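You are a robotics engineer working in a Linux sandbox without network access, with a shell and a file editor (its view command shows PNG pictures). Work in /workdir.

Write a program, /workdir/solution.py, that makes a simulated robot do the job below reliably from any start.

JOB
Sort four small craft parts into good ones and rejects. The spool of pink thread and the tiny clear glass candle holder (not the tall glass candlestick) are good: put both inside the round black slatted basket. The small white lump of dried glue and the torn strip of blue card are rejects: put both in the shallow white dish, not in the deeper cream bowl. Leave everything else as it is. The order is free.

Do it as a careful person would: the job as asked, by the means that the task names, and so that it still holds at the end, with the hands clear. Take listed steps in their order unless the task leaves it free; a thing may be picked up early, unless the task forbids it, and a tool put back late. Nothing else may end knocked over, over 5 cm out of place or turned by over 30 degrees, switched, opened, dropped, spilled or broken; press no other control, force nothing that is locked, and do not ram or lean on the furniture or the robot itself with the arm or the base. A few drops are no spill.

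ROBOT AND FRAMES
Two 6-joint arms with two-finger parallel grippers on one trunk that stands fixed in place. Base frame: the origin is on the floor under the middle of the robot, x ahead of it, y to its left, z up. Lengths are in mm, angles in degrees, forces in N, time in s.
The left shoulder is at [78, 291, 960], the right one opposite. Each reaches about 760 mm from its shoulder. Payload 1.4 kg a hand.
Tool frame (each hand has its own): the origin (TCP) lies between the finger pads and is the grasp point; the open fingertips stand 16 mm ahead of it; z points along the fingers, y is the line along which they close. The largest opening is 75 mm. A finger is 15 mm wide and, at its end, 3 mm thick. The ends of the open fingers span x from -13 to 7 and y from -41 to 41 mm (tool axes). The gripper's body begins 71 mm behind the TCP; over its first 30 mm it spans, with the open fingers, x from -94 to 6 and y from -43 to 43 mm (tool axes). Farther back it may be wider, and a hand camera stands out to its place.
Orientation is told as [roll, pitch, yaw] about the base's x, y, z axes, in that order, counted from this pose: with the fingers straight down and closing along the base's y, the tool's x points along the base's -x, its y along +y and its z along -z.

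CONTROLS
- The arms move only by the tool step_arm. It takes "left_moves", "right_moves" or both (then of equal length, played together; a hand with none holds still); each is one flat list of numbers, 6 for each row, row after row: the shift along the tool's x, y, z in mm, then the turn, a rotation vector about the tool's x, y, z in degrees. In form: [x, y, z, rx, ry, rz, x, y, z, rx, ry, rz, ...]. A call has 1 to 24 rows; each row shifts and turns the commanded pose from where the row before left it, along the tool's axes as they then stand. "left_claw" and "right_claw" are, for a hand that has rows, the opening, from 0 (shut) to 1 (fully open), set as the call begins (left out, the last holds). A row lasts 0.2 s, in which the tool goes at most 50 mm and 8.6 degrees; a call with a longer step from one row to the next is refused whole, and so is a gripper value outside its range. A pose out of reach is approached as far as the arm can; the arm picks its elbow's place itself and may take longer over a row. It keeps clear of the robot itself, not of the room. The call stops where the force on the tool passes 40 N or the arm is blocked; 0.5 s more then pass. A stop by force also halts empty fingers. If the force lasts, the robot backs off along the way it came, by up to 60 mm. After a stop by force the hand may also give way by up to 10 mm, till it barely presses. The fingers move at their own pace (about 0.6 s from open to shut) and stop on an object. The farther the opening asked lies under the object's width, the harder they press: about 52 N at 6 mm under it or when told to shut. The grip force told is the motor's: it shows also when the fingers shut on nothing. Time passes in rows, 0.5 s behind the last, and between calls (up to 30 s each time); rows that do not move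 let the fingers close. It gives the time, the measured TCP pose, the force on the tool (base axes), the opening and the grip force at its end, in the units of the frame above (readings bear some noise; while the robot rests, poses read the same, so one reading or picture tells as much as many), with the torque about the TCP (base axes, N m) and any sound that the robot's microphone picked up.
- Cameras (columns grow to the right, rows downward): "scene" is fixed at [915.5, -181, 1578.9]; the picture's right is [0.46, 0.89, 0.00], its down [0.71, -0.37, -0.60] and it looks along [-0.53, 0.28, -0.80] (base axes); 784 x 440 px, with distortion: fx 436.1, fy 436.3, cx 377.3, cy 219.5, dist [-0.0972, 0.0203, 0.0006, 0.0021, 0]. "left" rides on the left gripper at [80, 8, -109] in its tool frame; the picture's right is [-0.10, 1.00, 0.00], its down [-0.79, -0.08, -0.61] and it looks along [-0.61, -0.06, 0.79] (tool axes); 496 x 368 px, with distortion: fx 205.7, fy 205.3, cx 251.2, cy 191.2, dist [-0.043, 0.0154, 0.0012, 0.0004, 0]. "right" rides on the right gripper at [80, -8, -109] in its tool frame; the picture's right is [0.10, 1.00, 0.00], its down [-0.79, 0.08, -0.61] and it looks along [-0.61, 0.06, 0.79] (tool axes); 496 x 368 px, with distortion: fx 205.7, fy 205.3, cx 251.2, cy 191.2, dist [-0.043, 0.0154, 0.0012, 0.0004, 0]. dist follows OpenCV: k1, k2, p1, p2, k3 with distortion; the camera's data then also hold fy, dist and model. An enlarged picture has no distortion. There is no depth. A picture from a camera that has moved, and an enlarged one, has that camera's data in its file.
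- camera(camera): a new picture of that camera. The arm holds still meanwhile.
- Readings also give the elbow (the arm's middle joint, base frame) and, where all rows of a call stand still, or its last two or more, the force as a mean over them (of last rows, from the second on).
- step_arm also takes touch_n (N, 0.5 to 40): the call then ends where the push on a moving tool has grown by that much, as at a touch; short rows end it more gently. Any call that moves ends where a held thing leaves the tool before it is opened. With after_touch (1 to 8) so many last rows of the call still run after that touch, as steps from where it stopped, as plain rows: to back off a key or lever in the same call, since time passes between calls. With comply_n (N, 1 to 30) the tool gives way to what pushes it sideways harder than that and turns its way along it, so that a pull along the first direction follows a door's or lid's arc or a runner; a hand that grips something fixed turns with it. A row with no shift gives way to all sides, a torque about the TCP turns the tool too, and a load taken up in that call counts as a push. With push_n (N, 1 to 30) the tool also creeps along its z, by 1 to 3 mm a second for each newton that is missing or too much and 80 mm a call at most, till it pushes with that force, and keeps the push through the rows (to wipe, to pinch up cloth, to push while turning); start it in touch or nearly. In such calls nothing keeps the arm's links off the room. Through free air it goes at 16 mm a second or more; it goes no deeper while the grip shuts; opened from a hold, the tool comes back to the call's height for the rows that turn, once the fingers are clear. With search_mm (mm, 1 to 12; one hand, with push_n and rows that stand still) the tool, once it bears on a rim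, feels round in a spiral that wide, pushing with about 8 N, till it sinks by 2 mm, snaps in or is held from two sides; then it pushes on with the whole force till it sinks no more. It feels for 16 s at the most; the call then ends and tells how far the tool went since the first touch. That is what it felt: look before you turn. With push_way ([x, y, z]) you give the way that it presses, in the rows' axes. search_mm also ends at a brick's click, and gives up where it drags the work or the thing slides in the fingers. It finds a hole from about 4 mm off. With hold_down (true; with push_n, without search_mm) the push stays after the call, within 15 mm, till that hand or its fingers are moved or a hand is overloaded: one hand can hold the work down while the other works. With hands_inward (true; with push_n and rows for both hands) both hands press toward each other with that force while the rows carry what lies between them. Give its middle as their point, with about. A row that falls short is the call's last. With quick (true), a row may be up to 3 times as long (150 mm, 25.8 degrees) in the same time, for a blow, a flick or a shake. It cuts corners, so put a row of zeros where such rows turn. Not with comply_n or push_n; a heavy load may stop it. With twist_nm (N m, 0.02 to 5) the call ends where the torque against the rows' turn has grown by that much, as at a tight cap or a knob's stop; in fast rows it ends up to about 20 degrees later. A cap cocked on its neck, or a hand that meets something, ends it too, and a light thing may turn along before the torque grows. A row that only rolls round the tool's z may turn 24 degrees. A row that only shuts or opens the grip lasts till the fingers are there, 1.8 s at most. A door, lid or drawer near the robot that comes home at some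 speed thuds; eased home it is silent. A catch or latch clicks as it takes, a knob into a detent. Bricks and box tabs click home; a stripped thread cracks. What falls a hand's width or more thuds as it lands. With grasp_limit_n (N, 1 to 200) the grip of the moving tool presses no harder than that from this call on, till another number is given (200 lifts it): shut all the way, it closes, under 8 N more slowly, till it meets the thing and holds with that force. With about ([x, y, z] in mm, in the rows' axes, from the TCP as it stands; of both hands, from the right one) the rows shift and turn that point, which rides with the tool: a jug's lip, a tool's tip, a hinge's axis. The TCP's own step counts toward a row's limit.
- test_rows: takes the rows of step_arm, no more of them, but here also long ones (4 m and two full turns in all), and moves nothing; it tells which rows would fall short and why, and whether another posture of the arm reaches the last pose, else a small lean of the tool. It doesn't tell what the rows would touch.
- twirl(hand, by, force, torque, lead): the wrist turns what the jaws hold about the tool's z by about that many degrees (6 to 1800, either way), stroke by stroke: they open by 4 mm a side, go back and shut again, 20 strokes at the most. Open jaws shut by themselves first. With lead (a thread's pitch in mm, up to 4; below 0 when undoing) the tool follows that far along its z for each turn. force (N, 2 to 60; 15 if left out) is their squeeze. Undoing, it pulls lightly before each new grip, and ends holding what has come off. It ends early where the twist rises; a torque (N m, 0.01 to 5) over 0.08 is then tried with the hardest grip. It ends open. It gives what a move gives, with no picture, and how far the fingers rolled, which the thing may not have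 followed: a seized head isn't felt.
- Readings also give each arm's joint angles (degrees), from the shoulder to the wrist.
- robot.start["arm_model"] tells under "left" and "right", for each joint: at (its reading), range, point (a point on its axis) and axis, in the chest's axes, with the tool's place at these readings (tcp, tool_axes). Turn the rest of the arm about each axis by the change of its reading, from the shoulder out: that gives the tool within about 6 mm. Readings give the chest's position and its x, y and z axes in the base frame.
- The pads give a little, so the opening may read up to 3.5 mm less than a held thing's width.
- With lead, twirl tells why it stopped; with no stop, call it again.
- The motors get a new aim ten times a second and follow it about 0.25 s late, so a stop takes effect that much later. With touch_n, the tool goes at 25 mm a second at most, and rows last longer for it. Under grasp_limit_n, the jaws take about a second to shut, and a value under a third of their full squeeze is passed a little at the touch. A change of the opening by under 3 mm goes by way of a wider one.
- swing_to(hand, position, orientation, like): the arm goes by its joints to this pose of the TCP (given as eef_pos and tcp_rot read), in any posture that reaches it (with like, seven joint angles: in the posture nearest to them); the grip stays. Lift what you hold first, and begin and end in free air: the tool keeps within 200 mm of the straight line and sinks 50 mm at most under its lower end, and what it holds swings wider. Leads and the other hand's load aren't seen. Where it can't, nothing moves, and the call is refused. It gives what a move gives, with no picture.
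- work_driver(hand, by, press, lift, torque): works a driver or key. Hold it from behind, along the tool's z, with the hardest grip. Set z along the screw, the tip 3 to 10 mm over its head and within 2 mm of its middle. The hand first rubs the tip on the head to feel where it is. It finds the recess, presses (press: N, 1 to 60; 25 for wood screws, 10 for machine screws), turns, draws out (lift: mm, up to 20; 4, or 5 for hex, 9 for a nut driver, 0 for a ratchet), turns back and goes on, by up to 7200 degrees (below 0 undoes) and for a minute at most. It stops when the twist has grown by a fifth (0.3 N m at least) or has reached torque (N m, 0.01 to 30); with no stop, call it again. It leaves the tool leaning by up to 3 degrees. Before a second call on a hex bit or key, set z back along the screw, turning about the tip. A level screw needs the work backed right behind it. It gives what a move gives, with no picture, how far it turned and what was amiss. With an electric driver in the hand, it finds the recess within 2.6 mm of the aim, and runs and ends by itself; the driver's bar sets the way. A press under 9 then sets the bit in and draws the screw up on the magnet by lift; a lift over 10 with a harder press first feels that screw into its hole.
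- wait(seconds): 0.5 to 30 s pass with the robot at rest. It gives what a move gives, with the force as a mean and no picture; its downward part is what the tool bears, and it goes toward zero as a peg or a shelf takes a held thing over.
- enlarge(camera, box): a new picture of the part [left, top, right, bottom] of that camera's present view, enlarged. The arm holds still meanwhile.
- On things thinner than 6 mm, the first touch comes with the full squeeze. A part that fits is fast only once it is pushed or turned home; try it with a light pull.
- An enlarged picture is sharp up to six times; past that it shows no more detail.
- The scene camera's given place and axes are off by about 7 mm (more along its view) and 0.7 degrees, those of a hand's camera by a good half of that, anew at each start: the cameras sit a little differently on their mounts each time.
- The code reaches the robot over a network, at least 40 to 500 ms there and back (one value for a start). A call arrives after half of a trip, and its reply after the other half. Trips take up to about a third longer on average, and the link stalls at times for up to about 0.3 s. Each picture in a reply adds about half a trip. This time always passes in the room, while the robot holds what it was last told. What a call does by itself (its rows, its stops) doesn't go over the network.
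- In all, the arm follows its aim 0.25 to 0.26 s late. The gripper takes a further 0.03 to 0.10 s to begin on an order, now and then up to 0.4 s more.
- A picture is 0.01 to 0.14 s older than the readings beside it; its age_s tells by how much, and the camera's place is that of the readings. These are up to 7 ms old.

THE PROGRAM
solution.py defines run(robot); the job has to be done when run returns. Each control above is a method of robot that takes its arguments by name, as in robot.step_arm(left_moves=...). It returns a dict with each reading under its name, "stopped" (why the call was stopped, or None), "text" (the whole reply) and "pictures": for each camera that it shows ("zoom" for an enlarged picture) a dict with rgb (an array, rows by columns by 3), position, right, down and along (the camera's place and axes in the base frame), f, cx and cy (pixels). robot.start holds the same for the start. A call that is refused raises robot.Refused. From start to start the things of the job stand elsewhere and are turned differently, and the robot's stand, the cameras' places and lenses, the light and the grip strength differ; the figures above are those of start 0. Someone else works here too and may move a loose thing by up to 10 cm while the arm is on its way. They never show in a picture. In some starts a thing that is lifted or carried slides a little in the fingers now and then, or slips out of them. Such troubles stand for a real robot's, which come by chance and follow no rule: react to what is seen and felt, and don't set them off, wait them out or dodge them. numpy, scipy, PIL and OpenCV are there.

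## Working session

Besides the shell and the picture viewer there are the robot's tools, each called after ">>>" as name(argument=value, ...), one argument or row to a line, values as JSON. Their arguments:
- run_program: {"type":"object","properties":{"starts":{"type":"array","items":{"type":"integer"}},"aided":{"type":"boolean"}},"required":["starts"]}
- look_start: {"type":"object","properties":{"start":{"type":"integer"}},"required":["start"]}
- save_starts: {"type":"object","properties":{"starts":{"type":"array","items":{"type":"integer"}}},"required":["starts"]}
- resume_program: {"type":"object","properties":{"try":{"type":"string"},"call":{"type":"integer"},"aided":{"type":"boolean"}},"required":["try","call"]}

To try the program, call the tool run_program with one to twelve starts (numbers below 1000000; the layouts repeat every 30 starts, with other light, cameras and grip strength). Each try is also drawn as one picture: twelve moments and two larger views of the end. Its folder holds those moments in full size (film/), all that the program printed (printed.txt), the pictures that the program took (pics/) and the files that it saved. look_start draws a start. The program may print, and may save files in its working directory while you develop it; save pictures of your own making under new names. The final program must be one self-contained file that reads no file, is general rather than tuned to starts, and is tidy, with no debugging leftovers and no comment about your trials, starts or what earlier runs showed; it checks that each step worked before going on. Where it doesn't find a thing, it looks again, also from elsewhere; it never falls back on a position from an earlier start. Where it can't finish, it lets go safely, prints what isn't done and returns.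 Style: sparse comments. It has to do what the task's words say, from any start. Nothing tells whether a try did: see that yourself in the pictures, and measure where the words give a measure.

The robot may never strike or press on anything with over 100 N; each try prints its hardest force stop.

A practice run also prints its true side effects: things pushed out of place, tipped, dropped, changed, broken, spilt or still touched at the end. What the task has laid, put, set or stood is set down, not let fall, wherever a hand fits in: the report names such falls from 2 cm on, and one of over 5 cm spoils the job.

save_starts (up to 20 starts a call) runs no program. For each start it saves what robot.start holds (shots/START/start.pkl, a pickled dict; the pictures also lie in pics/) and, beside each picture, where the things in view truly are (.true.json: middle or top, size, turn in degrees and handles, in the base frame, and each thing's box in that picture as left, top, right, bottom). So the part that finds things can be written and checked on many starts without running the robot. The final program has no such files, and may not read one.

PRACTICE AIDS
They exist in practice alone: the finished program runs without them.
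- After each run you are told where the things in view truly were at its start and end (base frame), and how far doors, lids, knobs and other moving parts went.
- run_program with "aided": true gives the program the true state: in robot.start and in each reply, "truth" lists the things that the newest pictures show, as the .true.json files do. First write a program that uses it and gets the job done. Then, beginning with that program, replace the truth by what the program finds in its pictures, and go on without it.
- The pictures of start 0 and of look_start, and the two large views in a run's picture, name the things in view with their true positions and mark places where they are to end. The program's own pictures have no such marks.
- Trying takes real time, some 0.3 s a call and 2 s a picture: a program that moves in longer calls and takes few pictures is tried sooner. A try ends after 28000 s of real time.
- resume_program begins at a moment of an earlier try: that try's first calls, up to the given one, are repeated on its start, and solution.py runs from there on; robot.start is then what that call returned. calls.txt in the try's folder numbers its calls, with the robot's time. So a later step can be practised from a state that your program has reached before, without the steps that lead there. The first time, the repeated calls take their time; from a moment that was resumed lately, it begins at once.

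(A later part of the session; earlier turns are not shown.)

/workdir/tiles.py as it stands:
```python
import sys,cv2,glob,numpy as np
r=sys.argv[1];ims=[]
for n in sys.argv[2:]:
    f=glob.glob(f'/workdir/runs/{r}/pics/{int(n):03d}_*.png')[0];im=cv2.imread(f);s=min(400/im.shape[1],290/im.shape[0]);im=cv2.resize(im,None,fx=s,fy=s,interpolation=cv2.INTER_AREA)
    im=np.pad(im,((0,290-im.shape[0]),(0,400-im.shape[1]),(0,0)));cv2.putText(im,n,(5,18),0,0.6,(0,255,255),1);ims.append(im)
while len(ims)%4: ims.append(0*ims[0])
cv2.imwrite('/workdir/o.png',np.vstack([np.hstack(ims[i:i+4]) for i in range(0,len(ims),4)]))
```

View /workdir/o.png

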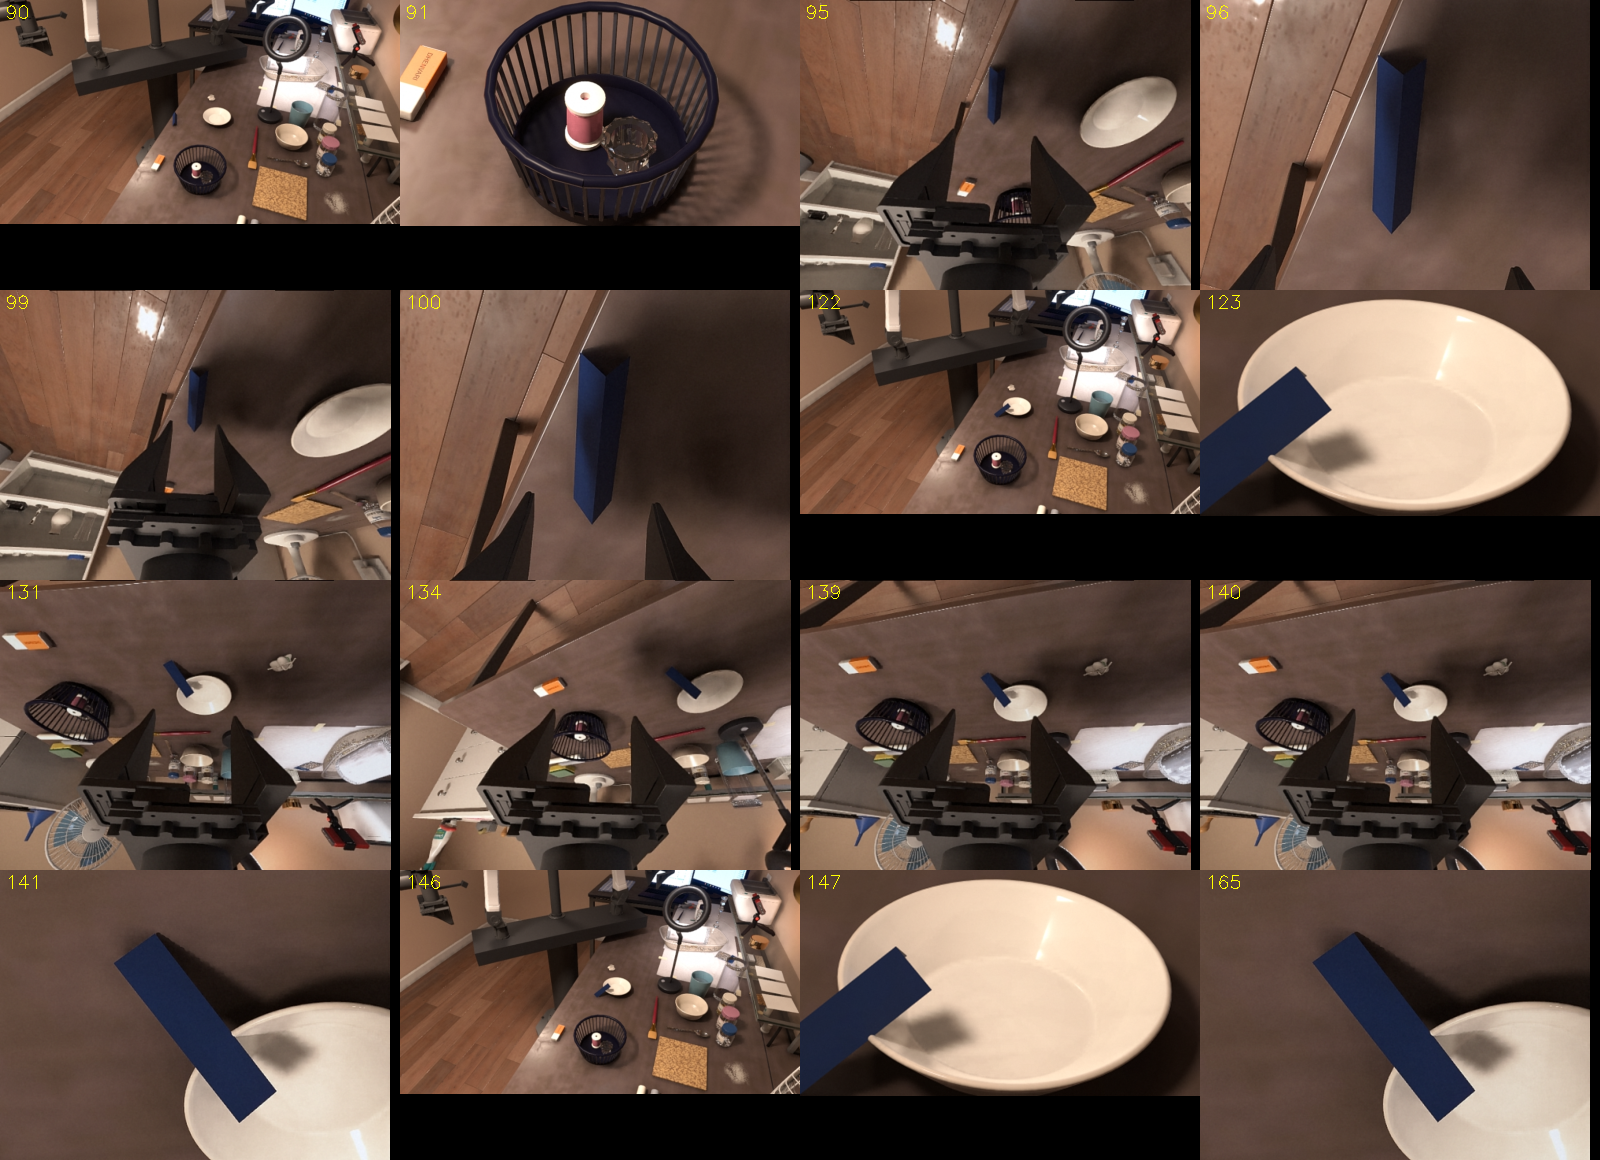

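```bash
cd /workdir && cat src/a_geometry.py src/b_arm.py
```

```text
"""Sorts four craft parts: spool and candle holder into the basket, glue lump and card into the dish."""
import copy

import cv2
import numpy as np
from scipy.optimize import least_squares
from scipy.spatial.transform import Rotation

TABLE = 750.0
UP = np.array([0.0, 0.0, 1.0])
DOWN = np.diag([-1.0, 1.0, -1.0])

GOALS = {"glass": "basket", "spool": "basket", "card": "dish", "glue": "dish"}
LOW_PARTS = ("card", "glue")
SIGNS = {"glass": "busy", "spool": "pink", "card": "blue", "glue": "pale"}
LEAST_SCORE = {"glass": 0.52, "spool": 0.6, "card": 0.62, "glue": 0.69}
SHADED_SCORE = {"glass": 0.5, "spool": 0.4, "card": 0.4, "glue": 0.4}
LEAST_AREA = {"glass": 65, "spool": 130, "card": 300, "glue": 350}
OPENING = {"spool": 54, "glass": 56, "card": 42, "glue": 64}
SQUEEZE = {"spool": 18, "glass": 18, "card": 3, "glue": 14}
WIDTH = {"spool": (21, 46), "glass": (22, 38), "card": (6, 21), "glue": (26, 46)}
REACH = {"part": 780, "dish": 750, "basket": 850}
HIGH_LOOK, LOW_LOOK = 70, 34
CARD_FOOT = 15.5
SHOVE = 95

# Places for the hand camera to search, as radius and bearing from the arm's base.
STATIONS = ((560, 35), (560, 15), (420, 15), (420, 37), (420, 59), (560, 55), (690, 30), (700, 12))

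# Grip height on the part and its place ahead of the TCP, each for a near and a far goal.
GRIP_AT = {"spool": ((32, 40), (2, 4)), "glass": ((23, 28), (2, 7)),
           "card": ((5, 5), (11, 11)), "glue": ((5, 5), (10, 10))}

# Container walls as (radius, height) of foot and rim, and their half thickness.
WALLS = {"basket": ((59.5, 4.0), (77.0, 72.7), 3.3), "dish": ((32.0, 5.0), (54.0, 23.0), 1.0)}

UPPER_ARM, FOREARM, WRIST, HAND, HAND_OFFSET, SHOULDER_OFFSET = 264.0, 252.2, 73.8, 166.7, 44.0, 20.0
ELBOW_ZERO = 13.8
FULL_GAP = 75.0
CAMERA = np.array([80.0, -8.0, -109.0])
TRUNK_FRONT, TRUNK_TOP = 196.0, 880.0
SCALE = 1.5


def turn(degrees):
    return Rotation.from_rotvec(degrees, degrees=True).as_matrix()


def rotvec(matrix):
    return Rotation.from_matrix(matrix).as_rotvec(degrees=True)


def attitude(heading, tilt, lean=0.0):
    """Tool axes with the fingers tilted from straight down toward the heading, and leant to its left."""
    angles = np.stack(np.broadcast_arrays(heading, lean, -np.asarray(tilt)), -1)
    return Rotation.from_euler("ZXY", angles, degrees=True).as_matrix() @ DOWN


def level(degrees):
    a = np.radians(degrees)
    return np.stack([np.cos(a), np.sin(a), 0 * a], -1)


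def bearing(v):
    return np.degrees(np.arctan2(v[..., 1], v[..., 0]))


def wrap(angle, period=360):
    return (angle + period / 2) % period - period / 2


def norm(v):
    return np.linalg.norm(v, axis=-1)


def ramp(values, low, high):
    return np.clip((values - low) / (high - low), 0, 1)


def grid(*axes):
    return [a.ravel().astype(float) for a in np.meshgrid(*axes, indexing="ij")]


def alike(a, b):
    return norm(a[0] - b[0]) < 20 and norm(rotvec(a[1] @ b[1].T)) < 14


def carried(p, R, points):
    return p[..., None, :] + points @ np.swapaxes(R, -1, -2)


def revolve(profile, n=24):
    return np.vstack([r * level(np.arange(n) * 360 / n) + z * UP for r, z in profile])


def lay(spool):
    return spool[:, [2, 0, 1]] + [-21.5, 0, 14]


BALL = revolve([(0.5, -0.87), (0.87, -0.5), (1, 0), (0.87, 0.5), (0.5, 0.87), (0, 1)], 10)
SPOOL = [revolve([(r, low), (r, high)]) for r, low, high in ((12.5, 4, 39), (14, 0, 4), (14, 39, 43))]

# The glue lump as balls (x, y, z, radius) and strings; it is gripped securely only across its y.
LOBES = np.array([(3, 11, 8, 5), (7.5, -11.5, 6.5, 5), (-6.5, -4.5, 2.5, 8), (-9, 8.5, 4.5, 6),
                  (5.5, 0, 3.5, 9), (-11.5, 1, 3, 5), (-1, -9, 4.5, 4)])
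STRINGS = np.array([[(15, -1, 12.5), (-17.5, 18, 20)], [(20, -3.5, 7.5), (2, -4, 18.5)]])
OVERTURNED = np.diag([1, -1, -1]) @ turn([0, 15, 0])

SHAPES = {
    "spool": revolve([(14, 0), (14, 43)]),
    "glass": revolve([(13.5, 0), (16, 28)]),
    "glue": revolve([(12, 0), (17, 6), (10, 16)], 16),
    "card": np.array([(x, y, z) for x in np.linspace(-34.5, 34.5, 7) for y, z in ((-9, 0), (9, 0), (0, 17.5))]),
    "dish": revolve([(32, 0), (54.8, 22.7), (54.1, 24)], 72),
    "basket": revolve([(59.2, 0), (60.4, 12.5), (76.8, 68.2), (77.3, 70.2), (76.3, 72.4), (74.3, 73.2)], 72),
}


class Thing:
    def __init__(self, kind, xy, yaw=0.0, lying=False, floor=0.0, score=1.0):
        self.kind, self.yaw, self.lying, self.score = kind, yaw, lying, score
        self.at = np.array([xy[0], xy[1], TABLE + floor])
        self.shape = lay(SHAPES[kind]) if lying and kind == "spool" else SHAPES[kind]

    def points(self, body=None):
        return carried(self.at, turn(self.yaw * UP), self.shape if body is None else body)

    def holds(self, other):
        return norm((other.at - self.at)[:2]) < WALLS[self.kind][1][0] - 6

    def surface(self, points):
        """Height of a container's inside under the points."""
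        (r0, z0), (r1, z1), thickness = WALLS[self.kind]
        return TABLE + np.interp(norm((points - self.at)[..., :2]) + 2 * thickness, [r0, r1], [z0, z1])

    def distance(self, points):
        d = points - self.at
        if self.kind in WALLS:
            (r0, z0), (r1, z1), thickness = WALLS[self.kind]
            r, z = np.hypot(d[..., 0], d[..., 1]) - r0, d[..., 2] - z0
            t = np.clip((r * (r1 - r0) + z * (z1 - z0)) / ((r1 - r0) ** 2 + (z1 - z0) ** 2), 0, 1)
            wall = np.hypot(r - t * (r1 - r0), z - t * (z1 - z0))
            beneath = (z < z1 - z0) & (z * (r1 - r0) < r * (z1 - z0)) & (r > 0)
            return np.where(beneath, np.maximum(r - (r1 - r0), -wall), wall) - thickness
        length, radius, height = self.shape.max(0)
        along = np.maximum(np.abs(d @ level(self.yaw)) - (length - radius), 0)
        beside, over = np.hypot(along, d @ level(self.yaw + 90)) - radius, d[..., 2] - height
        return np.where(np.minimum(beside, over) > 0, np.hypot(beside, over), np.maximum(beside, over))


def finger_points(gap, side):
    points = []
    for s in np.arange(0, 73, 4.8):
        back = max(-5 - 1.15 * s, -94)
        for x in np.linspace(7, back, 2 + int(s // 25)):
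            for y in (0, np.interp(s, [0, 26, 56, 72], [3, 7.5, 20, 26])):
                points.append((x, side * (gap / 2 + y), 16 - s))
    return np.array(points)


def body_points(gap):
    return np.column_stack(grid([-94, -45, 7], np.linspace(-1, 1, 7) * max(43, gap / 2 + 26), [-56, -72, -90]))


def hand_points(gap):
    camera = np.column_stack(grid([73, 85, 97], [-18, 2], [-129, -117, -104]))
    stalk = np.column_stack(grid(np.arange(-10, 75, 12), [-8], [-114]))
    wrist = revolve([(32, -120), (36, -170)], 8) - [HAND_OFFSET, 0, 0]
    return np.vstack([finger_points(gap, -1), finger_points(gap, 1), body_points(gap), camera, stalk, wrist])


def clearance(points, obstacles):
    gaps = [thing.distance(points).min(-1) for thing in obstacles]
    return np.min(gaps + [np.full(points.shape[:-2], 1e3)], axis=0)


class Arm:
    """One arm. Poses are given in the frame of the map; `shift` and `twist` lead there from the readings."""

    def __init__(self, robot, side):
        self.robot, self.side, self.state = robot, side, robot.start
        foot = robot.start["arm_model"][side]["point"][0]
        self.base = np.array(robot.start["chest position"]) + [foot[0], foot[1], 0]
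        self.shift, self.twist = np.zeros(3), np.zeros(3)
        self.aim, self.dropped = self.reading(), False

    def reading(self):
        R = Rotation.from_euler("xyz", self.state[self.side + "_tcp_rot"], degrees=True).as_matrix()
        return np.array(self.state[self.side + "_eef_pos"], float), R @ DOWN

    def pose(self):
        p, R = self.reading()
        return p + self.shift, turn(self.twist) @ R

    @property
    def gap(self):
        return self.state[self.side + "_finger_gap"]

    def as_read(self, p, R):
        return p - self.shift, turn(-self.twist) @ R

    def joints(self, p, R):
        """Swing, shoulder, elbow bend, wrist tilt, yaw and roll for a pose as read, and the arm's stretch."""
        x, y, z = R[..., 0], R[..., 1], R[..., 2]
        w = p - HAND_OFFSET * x - HAND * z - self.base
        swing = bearing(w)
        out, left = level(swing), level(swing + 90)
        tilt = np.arctan2((z * out).sum(-1), -z[..., 2])
        yaw = np.arcsin(np.clip((z * left).sum(-1), -1, 1))
        back = -np.cos(tilt)[..., None] * out - np.sin(tilt)[..., None] * UP
        roll = np.arctan2((y * back).sum(-1), (x * back).sum(-1))
        r = norm(w[..., :2]) - SHOULDER_OFFSET - WRIST * np.sin(tilt)
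        h = w[..., 2] + WRIST * np.cos(tilt)
        stretch = np.hypot(r, h)
        bend = np.arccos(np.clip((stretch ** 2 - UPPER_ARM ** 2 - FOREARM ** 2) / (2 * UPPER_ARM * FOREARM), -1, 1))
        shoulder = np.arctan2(r, h) - np.arctan2(FOREARM * np.sin(bend), UPPER_ARM + FOREARM * np.cos(bend))
        return np.stack([swing, *np.degrees([shoulder, bend, tilt, yaw, roll])], -1), stretch

    def forward(self, q):
        swing, shoulder, bend, tilt, yaw, roll = q
        a, b, c = np.radians([shoulder, shoulder + bend, 180 - tilt])
        r = SHOULDER_OFFSET + UPPER_ARM * np.sin(a) + FOREARM * np.sin(b) + WRIST * np.sin(c)
        h = UPPER_ARM * np.cos(a) + FOREARM * np.cos(b) + WRIST * np.cos(c)
        R = Rotation.from_euler("ZYX", [swing, -tilt, yaw], degrees=True).as_matrix() @ turn(roll * UP) @ DOWN
        return self.base + r * level(swing) + h * UP + R @ [HAND_OFFSET, 0, HAND], R

    def reaches(self, p, R, slack=3.0, bent=0.0):
        p, R = self.as_read(p, R)
        q, stretch = self.joints(p, R)
        pitch = 180 - ELBOW_ZERO - q[..., 1] - q[..., 2] - q[..., 3]
        camera = p + R @ CAMERA
        off_trunk = np.maximum(camera[..., 0] - TRUNK_FRONT, camera[..., 2] - TRUNK_TOP) > 2 * slack
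        return ((stretch < 515.5 - slack - bent) & (q[..., 2] < 150) & (np.abs(pitch) < 87 - slack)
                & (np.abs(q[..., 4]) < 80) & (np.abs(q[..., 5]) < 117 - slack) & off_trunk)

    def above(self, p, R, height):
        """The pose so much higher, tilted outward as far as the reach demands."""
        p = p + height * UP
        axis = level(bearing(p - self.base) - 90)
        for extra in np.arange(0, 40, 1.5):
            if self.reaches(p, turn(extra * axis) @ R, bent=min(height / 5, 5)):
                return p, turn(extra * axis) @ R
        while not self.reaches(p, R) and norm((p - self.base)[:2]) > 300:
            p = p - 5 * level(bearing(p - self.base))
        return p, R

    @staticmethod
    def line(start, end, pace):
        (p0, R0), (p1, R1) = start, end
        w = rotvec(R1 @ R0.T)
        n = int(max(norm(p1 - p0) / pace, norm(w) / 6)) + 1
        return [(p0 + (p1 - p0) * t, turn(w * t) @ R0) for t in np.arange(1, n + 1) / n]

    def arc(self, start, end, pace):
        q0, q1 = (self.joints(*self.as_read(*pose))[0] for pose in (start, end))
        n = int(1.3 * len(self.line(start, end, pace))) + 1
        poses = [self.forward(q0 + (q1 - q0) * t) for t in np.arange(1, n + 1) / n]
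        return [(p + self.shift, turn(self.twist) @ R) for p, R in poses]

    def step(self, poses, **options):
        """One call through the poses as read; false where it ended early."""
        rows = []
        for (p0, R0), (p1, R1) in zip([self.aim] + poses, poses):
            rows += [*(R0.T @ (p1 - p0)), *rotvec(R0.T @ R1)]
        self.state = self.robot.step_arm(**{self.side + "_moves": [float(v) for v in rows]}, **options)
        self.dropped |= "left the tool" in self.state["text"]
        ended = bool(self.state["stopped"]) or "out of reach" in self.state["text"]
        self.aim = self.reading() if ended or norm(poses[-1][0] - self.reading()[0]) > 35 else poses[-1]
        return not ended

    def play(self, path, **options):
        poses = [self.aim]
        for pose in path:
            poses += self.line(poses[-1], self.as_read(*pose), 45)
        return all(self.step(poses[i:i + 24], **options) for i in range(1, len(poses), 24))

    def commanded(self):
        return self.aim[0] + self.shift, turn(self.twist) @ self.aim[1]

    def move(self, p, R, pace=20, **options):
        return self.play(self.line(self.commanded(), (p, R), pace), **options)

    def steer(self, p, R, pace=8):
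        """Moves to the pose, allowing for the way the soft joints trail their command at present."""
        now, aim = self.pose(), self.commanded()
        lag, twist = aim[0] - now[0], rotvec(aim[1] @ now[1].T)
        target = p + lag * min(1, 22 / (norm(lag) + 1e-6)), turn(twist * min(1, 2 / (norm(twist) + 1e-6))) @ R
        for _ in range(20):
            if not self.reaches(*target, slack=0):
                target = target[0] - level(bearing(p - self.base)), target[1]
        return self.move(*target, pace=pace)

    def descend(self, p, R, heights, slack=9):
        """Comes down to the pose in stages; false if the hand is held up by more than the slack."""
        for height in heights:
            stage, tolerance = self.above(p, R, height), 2 if height == heights[-1] else 7
            for _ in range(2):
                if not self.steer(*stage):
                    return False
                miss = self.pose()[0] - stage[0]
                if max(norm(miss[:2]), miss[2]) < tolerance:
                    break
            if miss[2] > slack:
                return False
        return True

    def land(self):
        """Lowers the fingertips until the table stops them; gives how much higher it is than mapped."""
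        p, R = self.commanded()
        for depth in range(4, 33, 4):
            before = self.pose()[0][2]
            self.move(p - depth * UP, R, pace=4)
            now = self.pose()[0][2]
            if before - now < 1.5 and now - (p[2] - depth) > 7:
                break
        return carried(*self.pose(), hand_points(self.gap))[:, 2].min() - TABLE - 1

    def squeeze(self, gap, widest, force):
        """Closes the fingers, easing them up while the table or its edge holds them wider; true if it did."""
        self.grip(gap, 7, grasp_limit_n=force)
        held_back, top = self.gap > widest, self.pose()[0][2] + 3.5
        for _ in range(9):
            if self.gap > widest and self.pose()[0][2] < top:
                p, R = self.commanded()
                self.move(p + 3.5 * UP, R, pace=2)
        if held_back:
            self.rest()
        return held_back

    def grip(self, gap, rows=1, **options):
        self.step([self.aim] * rows, **{self.side + "_claw": float(np.clip(gap / FULL_GAP, 0, 1))}, **options)

    def rest(self):
        self.step([self.aim])

    def tucked(self, swing=None):
        swing = self.joints(*self.reading())[0][0] if swing is None else swing
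        return self.base + 195 * level(swing) + 35 * UP, attitude(swing, 5)

    def park(self):
        """Folds the arm and swings it out to the side, clear of the table and of the scene camera's view."""
        folded, aside = self.tucked(), self.tucked(85 * np.sign(self.base[1]))
        self.play(self.arc(self.commanded(), folded, 35) + self.arc(folded, aside, 35))
```

```bash
cd /workdir && ls runs/050_start4028/pics | grep png | tr '\n' ' '; echo; cat r_glue.py; cat build.py; cat src/z_dev.py; cat brief.py
```

```text
000_left.png 000_right.png 000_scene.png 001_scene.png 002_zoom.png 003_zoom.png 004_zoom.png 006_zoom.png 012_right.png 014_right.png 015_zoom.png 019_right.png 020_zoom.png 030_right.png 035_scene.png 040_scene.png 049_scene.png 050_zoom.png 054_right.png 055_zoom.png 059_right.png 060_zoom.png 068_scene.png 069_zoom.png 070_scene.png 071_zoom.png 072_zoom.png 073_zoom.png 074_zoom.png 078_right.png 079_zoom.png 083_right.png 084_zoom.png 086_right.png 087_zoom.png 090_right.png 091_zoom.png 104_scene.png 105_zoom.png 106_scene.png 107_zoom.png 108_zoom.png 109_zoom.png 110_zoom.png 114_right.png 115_zoom.png 118_right.png 119_zoom.png 121_right.png 122_zoom.png 126_right.png 127_zoom.png 139_scene.png 140_zoom.png 143_right.png 144_zoom.png 148_right.png 149_zoom.png 164_right.png 168_scene.png 171_scene.png 179_scene.png 180_zoom.png 183_right.png 184_zoom.png 187_right.png 188_zoom.png 200_right.png 204_scene.png 206_scene.png 214_scene.png 215_zoom.png 217_scene.png 218_zoom.png 219_zoom.png 220_scene.png 221_zoom.png 222_zoom.png 223_zoom.png 224_zoom.png 227_right.png 228_zoom.png 231_right.png 232_zoom.png 234_right.png 235_zoom.png 238_right.png 239_zoom.png 242_right.png 243_zoom.png 251_scene.png 252_zoom.png 253_scene.png 254_zoom.png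 255_zoom.png 256_zoom.png 257_zoom.png 260_right.png 262_right.png 263_zoom.png 266_right.png 267_zoom.png 270_right.png 271_zoom.png 273_right.png 274_zoom.png 277_right.png 278_zoom.png 280_right.png 281_zoom.png 283_right.png 284_zoom.png 287_right.png 288_zoom.png 294_right.png 295_right.png 296_zoom.png 298_right.png 313_scene.png 314_zoom.png 315_scene.png 316_zoom.png 317_zoom.png 318_zoom.png 319_zoom.png 322_right.png 323_zoom.png 326_right.png 327_zoom.png 336_right.png 340_scene.png 344_scene.png 351_scene.png 352_zoom.png 354_scene.png 355_zoom.png 356_zoom.png 


_run2 = run
def run(robot):
    robot.start.setdefault('arm_model', {'right': {'point': [[60.0, -300.0, -40.9]]}, 'left': {'point': [[60.0, 300.0, -40.9]]}})
    def seed(r, job, robot):
        job.handled = set(GOALS); job.sorted = set(DONE); job.released = {}
    hook(Job, '__init__', None, seed)
    _run2(robot)
DONE = ['glass', 'spool']
import sys,glob
files=sorted(glob.glob('/workdir/src/*.py'))
if 'final' in sys.argv: files=[f for f in files if 'z_dev' not in f]
s=''.join(open(f).read() for f in files)
s+=''.join(open(f).read() for f in sys.argv[1:] if f.endswith('.py'))
open('/workdir/solution.py','w').write(s);compile(s,'s','exec');print(len(s.splitlines()),'lines')


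import pickle, traceback, time as _time
np.set_printoptions(precision=1, suppress=True, linewidth=220, legacy='1.25')
NAMES = dict(spool='thread spool', glass='small glass candle holder', glue='dried glue wad', card='torn card scrap', dish='trinket dish', basket='round slatted basket')
TRUTH, VIEWS, JOB = {}, [], []
_print = print


def print(*a):
    if str(a[0]).startswith(('Not done', 'Stopped', 'The ')): _print(*a)
    _print(*a, file=_LOG, flush=True)


class Spy:
    def __init__(s, robot):
        s.r, s.start, s.Refused, s.n = robot, robot.start, robot.Refused, 0
        s.take(robot.start)

    def take(s, reply):
        for t in reply.get('truth', []):
            old = TRUTH.get(t['name'])
            held = JOB and JOB[0].load is not None and t['name'] == NAMES.get(JOB[0].kind)
            if old and 'centre' in t and norm(np.array(t['centre']) - old['centre']) > 4 and not held:
                print('  MOVED', t['name'], old['centre'], t['centre'], 'call', s.n)
            elif old and t['name'] in (NAMES['dish'], NAMES['basket'], 'ring light') and (t['centre'] != old['centre'] or t['tilt'] > 1):
                print('  NUDGE', t['name'], np.array(t['centre']) - old['centre'], 'yaw', t['yaw'] - old['yaw'], 'tilt', t['tilt'], 'call', s.n)
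            TRUTH[t['name']] = t
        if reply.get('stopped'):
            print('  STOP call', s.n, reply['stopped'])
        if 'out of reach' in reply.get('text', ''):
            print('  SHORT call', s.n, [l for l in reply['text'].splitlines() if 'out of reach' in l][0][60:300], reply.get('right_joint angles'))
        return reply

    def __getattr__(s, name):
        def call(**kw):
            s.n += 1
            return s.take(getattr(s.r, name)(**kw))
        return call


def offset():
    job = JOB[0]
    d = [(job.things[k].at - TRUTH[NAMES[k]]['centre']) * [1, 1, 0] for k in WALLS if k in job.things and NAMES[k] in TRUTH]
    return np.zeros(3) if not d else min(d, key=norm) if norm(d[0] - d[-1]) > 12 else np.mean(d, 0)


def show(part):
    if part is None: return 'none'
    t = TRUTH.get(NAMES[part.kind]); s = '%s %.2f at %s yaw %d%s' % (part.kind, part.score, part.at[:2].round(), part.yaw, ' lying' * part.lying)
    if t:
        s += ' err %s' % (part.at - t['centre'] - offset())[:2]
        if part.kind in ('card', 'glue'): s += ' eyaw %d' % wrap(part.yaw - t['yaw'] - 110 * (part.kind == 'glue'), 180)
    return s


def state(tag):
    job = JOB[0]; a = job.arm; q, Q = a.pose(); st = a.state; t = TRUTH.get(NAMES.get(job.kind))
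    tips = carried(q, Q, np.vstack([finger_points(a.gap, 1), finger_points(a.gap, -1)]))[:, 2].min() - TABLE
    print('  %-7s #%d' % (tag, job.robot.n), 'tips %.1f' % tips, 'cmd', a.commanded()[0] - q, 'F', np.array(st['right_wrist_force']), 'gap', a.gap, st['right_grip_force'],
          *(('obj(tool)', (t['centre'] + offset() - q) @ Q, 'z', t['centre'][2], 'tilt', t['tilt']) if t else ()))


def keep(tag, view, kind):
    job = JOB[0]
    if any(v['view']['rgb'] is view.rgb for v in VIEWS[-3:]): return
    d = dict(view.__dict__); d['clear'] = np.uint8(d['clear'])
    VIEWS.append(dict(view=d, tag=tag, truth=copy.deepcopy(TRUTH), offset=offset(), args=(kind,), kind=job.kind, held=job.load is not None, sorted=set(job.sorted),
                      things={k: (t.at.copy(), t.yaw, t.lying, t.score) for k, t in job.things.items()}, call=job.robot.n, pose=job.arm.pose(), gap=job.arm.gap))


def hook(owner, name, before=None, after=None):
    get, put = (owner.get, owner.__setitem__) if isinstance(owner, dict) else (lambda n: getattr(owner, n), lambda n, v: setattr(owner, n, v))
    f = get(name)
    def g(*a, **k):
        if before: before(*a, **k)
        r = f(*a, **k)
        if after: after(r, *a, **k)
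        return r
    put(name, g)


def _pick(job, kind):
    job.kind = kind; print('PICK', kind, job.arm.state['time'], show(job.things[kind]))
def _plan(r, arm, part, *a):
    if r is None: print('! no grasp plan', show(part))
    else:
        q = arm.joints(*r[:2])[0]; print('  plan tilt %d yaw %d roll %d gap %d r %d' % (q[3], q[4], q[5], r[2], norm((part.at - arm.base)[:2])), 'skew %d' % wrap(bearing(r[1][:, 1]) - 90 - part.yaw, 180))
def _spot(r, job, kind):
    print('  spot' if r else '! lost', show(job.things.get(kind)), '(close %s)' % LAST[0])
LAST = ['']
def _match(r, view, guess, *a):
    if view.f[0] > 300 and view.position[2] < 1200: LAST[0] = '%.2f' % r.score; keep('close', view, guess.kind)
def _look(r, job):
    keep('hand', r[0], None); print('  look #%d' % job.robot.n, r[1], 'twist', job.arm.twist, 'shift', job.arm.shift - offset(), 'mounts', len(job.mounts))
def _sight(r, job, view, kind, spots):
    keep('sight', view, kind)
    for p in r: print('  sight', show(p))
def _inside(r, view, kind, c):
    keep('inside', view, kind); print('  inside' if r else '! not inside', kind, show(r))
def _follow(r, job, view, *a, **k):
    if r and not k and job.robot.n > 1: print('! follow #%d' % job.robot.n, 'scene' if view.position[2] > 1200 else 'hand', [show(job.things[k]) for k in WALLS if k in job.things])

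G = globals()
hook(Job, 'pick', _pick, lambda r, *a: state('picked' if r else '! failed'))
hook(G, 'plan_grasp', None, _plan)
hook(G, 'plan_release', None, lambda r, arm, held, up, gap, goal, *a: print('  fall %d' % (carried(r[0], r[1], held)[:, 2].mean() - goal.surface(goal.at) - (held @ up[2]).mean() + (held @ up[2]).min()), r[2]) if r else print('! no release plan'))
hook(G, 'match_part', None, _match)
hook(G, 'find_inside', None, _inside)
hook(Job, 'spot', None, _spot)
hook(Job, 'look', None, _look)
hook(Job, 'sight', None, _sight)
hook(Job, 'follow', None, _follow)
hook(Job, 'survey', lambda job, kinds: print('SURVEY', list(kinds)))
hook(Job, 'look_over', lambda job, t: print('OVER', t))
hook(Job, 'peer', None, lambda r, job, kind: print('! peer', kind, r))
hook(Job, 'settle', None, lambda r, job, goal: state('settled'))
hook(Job, 'shove', None, lambda r, job, *a: state('! shoved'))
hook(G, 'plan_shove', None, lambda r, arm, part, *a: print('! shove plan', r and (r[2], r[0] + 16 * r[1][:, 2] - part.at, arm.joints(*r[:2])[0][3:])))
hook(Job, 'put_back', lambda job: state('! putback'))
hook(Job, 'lower', None, lambda r, *a: state('lowered' if r else '! notlowered'))
hook(Arm, 'grip', lambda a, gap, *r, **k: gap == 0 and state('down'), lambda r, a, gap, *x, **k: gap == 0 and state('shut'))
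hook(Arm, 'squeeze', None, lambda r, a, *g: r and state('! eased'))
hook(Arm, 'land', None, lambda r, a: (setattr(a, 'n0', getattr(a, 'n0', 0) + 1), state('landed')))
hook(Arm, 'steer', None, lambda r, a, p, R, **k: JOB[0].load is not None and print('    steer #%d' % a.robot.n, 'miss', a.pose()[0] - p, 'z %.0f' % (p[2] - TABLE), 'cmd', a.commanded()[0] - a.pose()[0], 'F', np.array(a.state['right_wrist_force']), 'room %.1f' % clearance(carried(*a.pose(), hand_points(a.gap)), [JOB[0].things[GOALS[JOB[0].kind]]])))
hook(Arm, 'descend', None, lambda r, a, p, R, h, *x: r or state('! heldup %s' % (h,)))
hook(Job, '__init__', None, lambda r, job, robot: (JOB.append(job), setattr(job, 'kind', None)))
_run = run


def run(robot):
    global _LOG
    _LOG = open('dev.txt', 'w')
    try:
        _run(Spy(robot))
    except Exception:
        traceback.print_exc(file=__import__('sys').stdout); print(traceback.format_exc())
    pickle.dump(VIEWS, open('views.pkl', 'wb'))
    print('end cpu %d' % _time.process_time())
import sys,re,glob,os
runs=[]
for a in sys.argv[1:]: runs+=sorted(glob.glob(f'/workdir/runs/{a}*'),key=lambda s:int(s.split('start')[-1]))
for r in runs:
    out=[]
    for l in open(f'{r}/dev.txt'):
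        l=l.strip()
        if l.startswith('PICK'): out.append('\n   '+l.split()[1].upper())
        elif l.startswith('SURVEY') and out: out.append('survey')
        elif l.startswith('OVER') and out: out.append('over')
        elif 'MOVED' in l:
            n=[float(x) for x in re.findall(r'-?\d+\.\d+',l)];w=l.split('[')[0].split()
            out.append('mv:%s(%d,%d,%d)#%s'%({'holder':'glass','scrap':'card'}.get(w[-1],w[-1]),n[3]-n[0],n[4]-n[1],n[5]-n[2],l.split()[-1]))
        elif 'NUDGE' in l: out.append('nudge#'+l.split()[-1])
        elif l.startswith('landed'): out.append('L'+l.split()[3])
        elif 'STOP' in l: out.append('STOP#'+l.split()[2]+('left' if 'left the' in l else l[14:90]))
        elif 'SHORT' in l: out.append('SHORT#'+l.split()[2])
        elif l.startswith('fall'): out.append('f'+l.split()[1])
        elif l.startswith('spot'): out.append('s'+l.split()[2]+('' if 'err' not in l else '(%d,%d)'%tuple(float(x) for x in l.split('err [')[1].split(']')[0].split())))
        elif l.startswith('picked'): out.append('g'+l.split('gap ')[1].split()[0])
        elif l.startswith('! notl'): out.append('!notlowered')
        elif l.startswith(('! held','! fail','! putb','! eased')): out.append('!'+l.split()[1]+'#'+l.split('#')[1].split()[0]+' gap'+l.split('gap ')[1].split()[0])
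        elif l.startswith(('!','Traceback','Not done','Stopped')): out.append(l[:150])
    print(os.path.basename(r),' '.join(out))
```

View /workdir/runs/050_start4028/film.png

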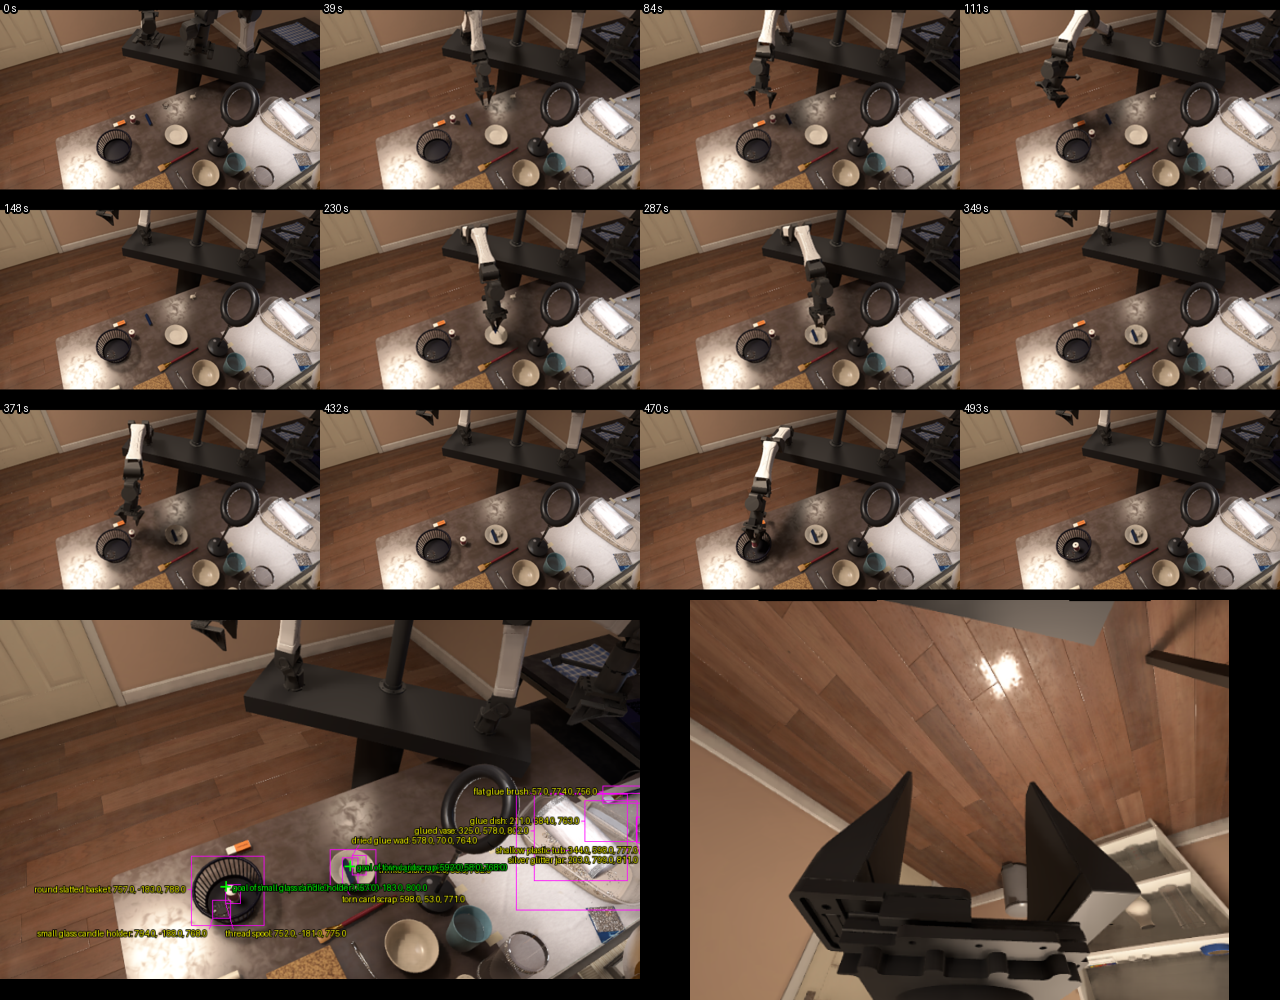

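```bash
cd /workdir && cut -c1-110 runs/050_start4028/calls.txt | sed -n 40,116p | sed 's/ s step_arm/s/' | tr '\n' ';'; echo; python3 tiles.py 050_start4028 54 59 60 69 78 83 86 90 91 105 114 118 121 126 127 140
```

```text
40 77.5 s camera;41 78.2 s enlarge;42 83.8s;43 84.8s;44 84.8 s camera;45 85.1 s enlarge;46 87.1s;47 88.9s;48 89.0 s camera;49 89.2 s enlarge;50 90.6s;51 92.6s;52 94.0s;53 98.0s;54 103.2s;55 103.2 s camera;56 103.8 s enlarge;57 104.0 s camera;58 104.7 s enlarge;59 104.9 s enlarge;60 105.3 s enlarge;61 105.6 s enlarge;62 111.4s;63 113.1s;64 113.2 s camera;65 113.5 s enlarge;66 115.7s;67 117.5s;68 117.6 s camera;69 117.8 s enlarge;70 119.6s;71 119.7 s camera;72 119.9 s enlarge;73 121.1s;74 122.6s;75 122.7 s camera;76 123.0 s enlarge;77 124.7s;78 125.7s;79 131.1s;80 133.1s;81 135.1s;82 136.5s;83 140.9s;84 146.3s;85 147.1s;86 147.1 s camera;87 147.7 s enlarge;88 147.9 s camera;89 148.4 s enlarge;90 148.7 s enlarge;91 149.1 s enlarge;92 149.4 s enlarge;93 155.2s;94 157.0s;95 157.1 s camera;96 157.3 s enlarge;97 159.5s;98 161.1s;99 161.2 s camera;100 161.4 s enlarge;101 163.3s;102 163.4 s camera;103 163.6 s enlarge;104 164.7s;105 166.4s;106 166.5 s camera;107 166.8 s enlarge;108 168.5s;109 169.7s;110 174.7s;111 176.3s;112 178.5s;113 180.3s;114 184.7s;115 190.1s;116 191.2s;
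```

View /workdir/o.png

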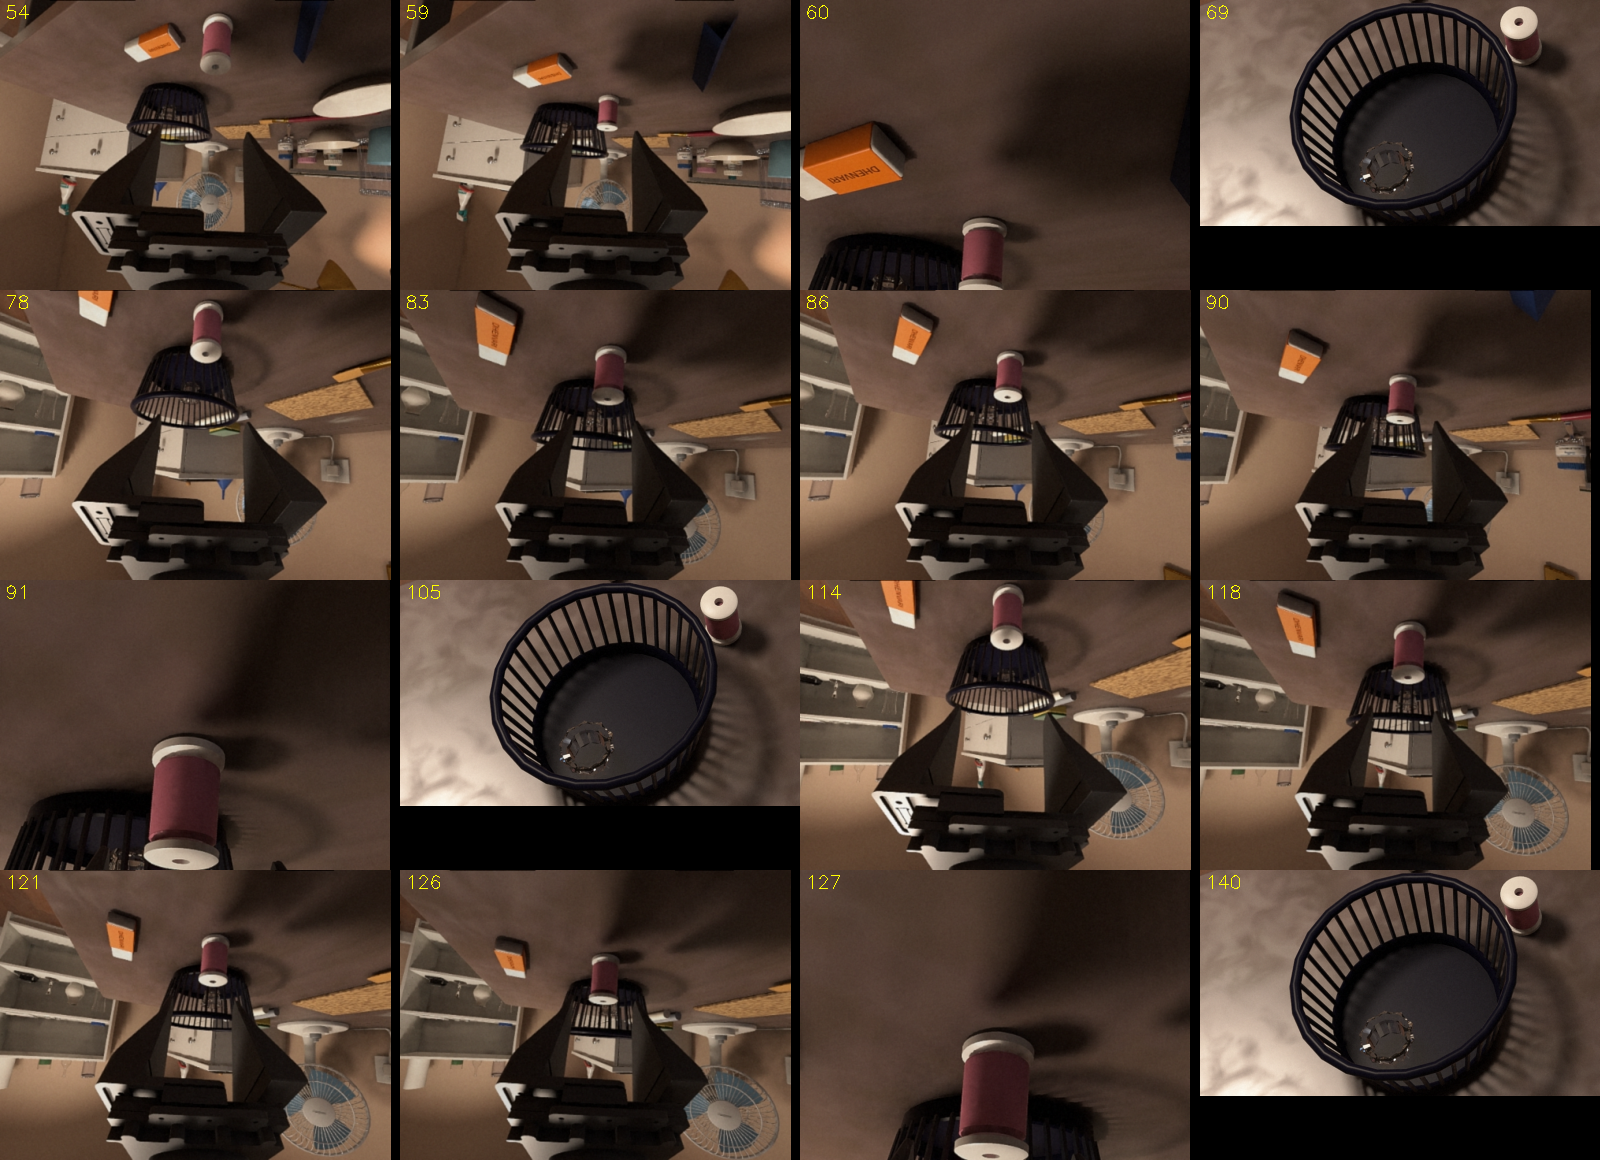

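```bash
cd /workdir && sed "s/DONE = .*/DONE = ['glass']/" r_glue.py > r_spool.py && python3 build.py r_spool.py
```

```text
1461 lines
```

>>> resume_program(
  try="050_start4028",
  call=56,
  aided=true,
)

```text
start 4028: the program ran to its end; ended at 339 s after 143 calls; force stops 0; side effects: none; picture: runs/051_start4028/film.png
truly, at the start (base frame, mm): thread spool middle [583.0, -173.0, 771.0], turned -31.0 degrees; round slatted basket middle [762.0, -179.0, 788.0], turned 132.0 degrees; small glass candle holder middle [438.0, -46.0, 764.0], turned 10.0 degrees; dried glue wad middle [319.0, 77.0, 756.0], turned -89.0 degrees; trinket dish middle [593.0, 58.0, 762.0], turned 112.0 degrees; torn card scrap middle [547.0, -101.0, 759.0], turned -137.0 degrees; ring light middle [585.0, 251.0, 955.0], turned -45.0 degrees; ring light key middle [563.0, 239.0, 772.0], slid to -0.0 (shut 0.0, open 2.0); eraser middle [624.0, -231.0, 756.0], turned -45.0 degrees
truly, at the end (base frame, mm): thread spool middle [747.0, -175.0, 775.0], turned 44.0 degrees; round slatted basket middle [757.0, -178.0, 788.0], turned 131.0 degrees; small glass candle holder middle [791.0, -184.0, 768.0], turned -5.0 degrees; dried glue wad middle [578.0, 69.0, 764.0], turned -64.0 degrees; trinket dish middle [593.0, 58.0, 762.0], turned 113.0 degrees; torn card scrap middle [599.0, 55.0, 771.0], turned -142.0 degrees; glue dish middle [211.0, 684.0, 763.0], turned -26.0 degrees; glued vase middle [325.0, 578.0, 802.0], turned -45.0 degrees; shallow plastic tub middle [344.0, 598.0, 777.0], turned -28.0 degrees; flat glue brush middle [57.0, 774.0, 756.0], turned -53.0 degrees; silver glitter jar middle [203.0, 799.0, 811.0], turned -45.0 degrees
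truly, parts that move: ring light key slides from 0 (shut) to 2 (open) mm: -0 at the start, -0 to -0 on the way, -0 at the end
```

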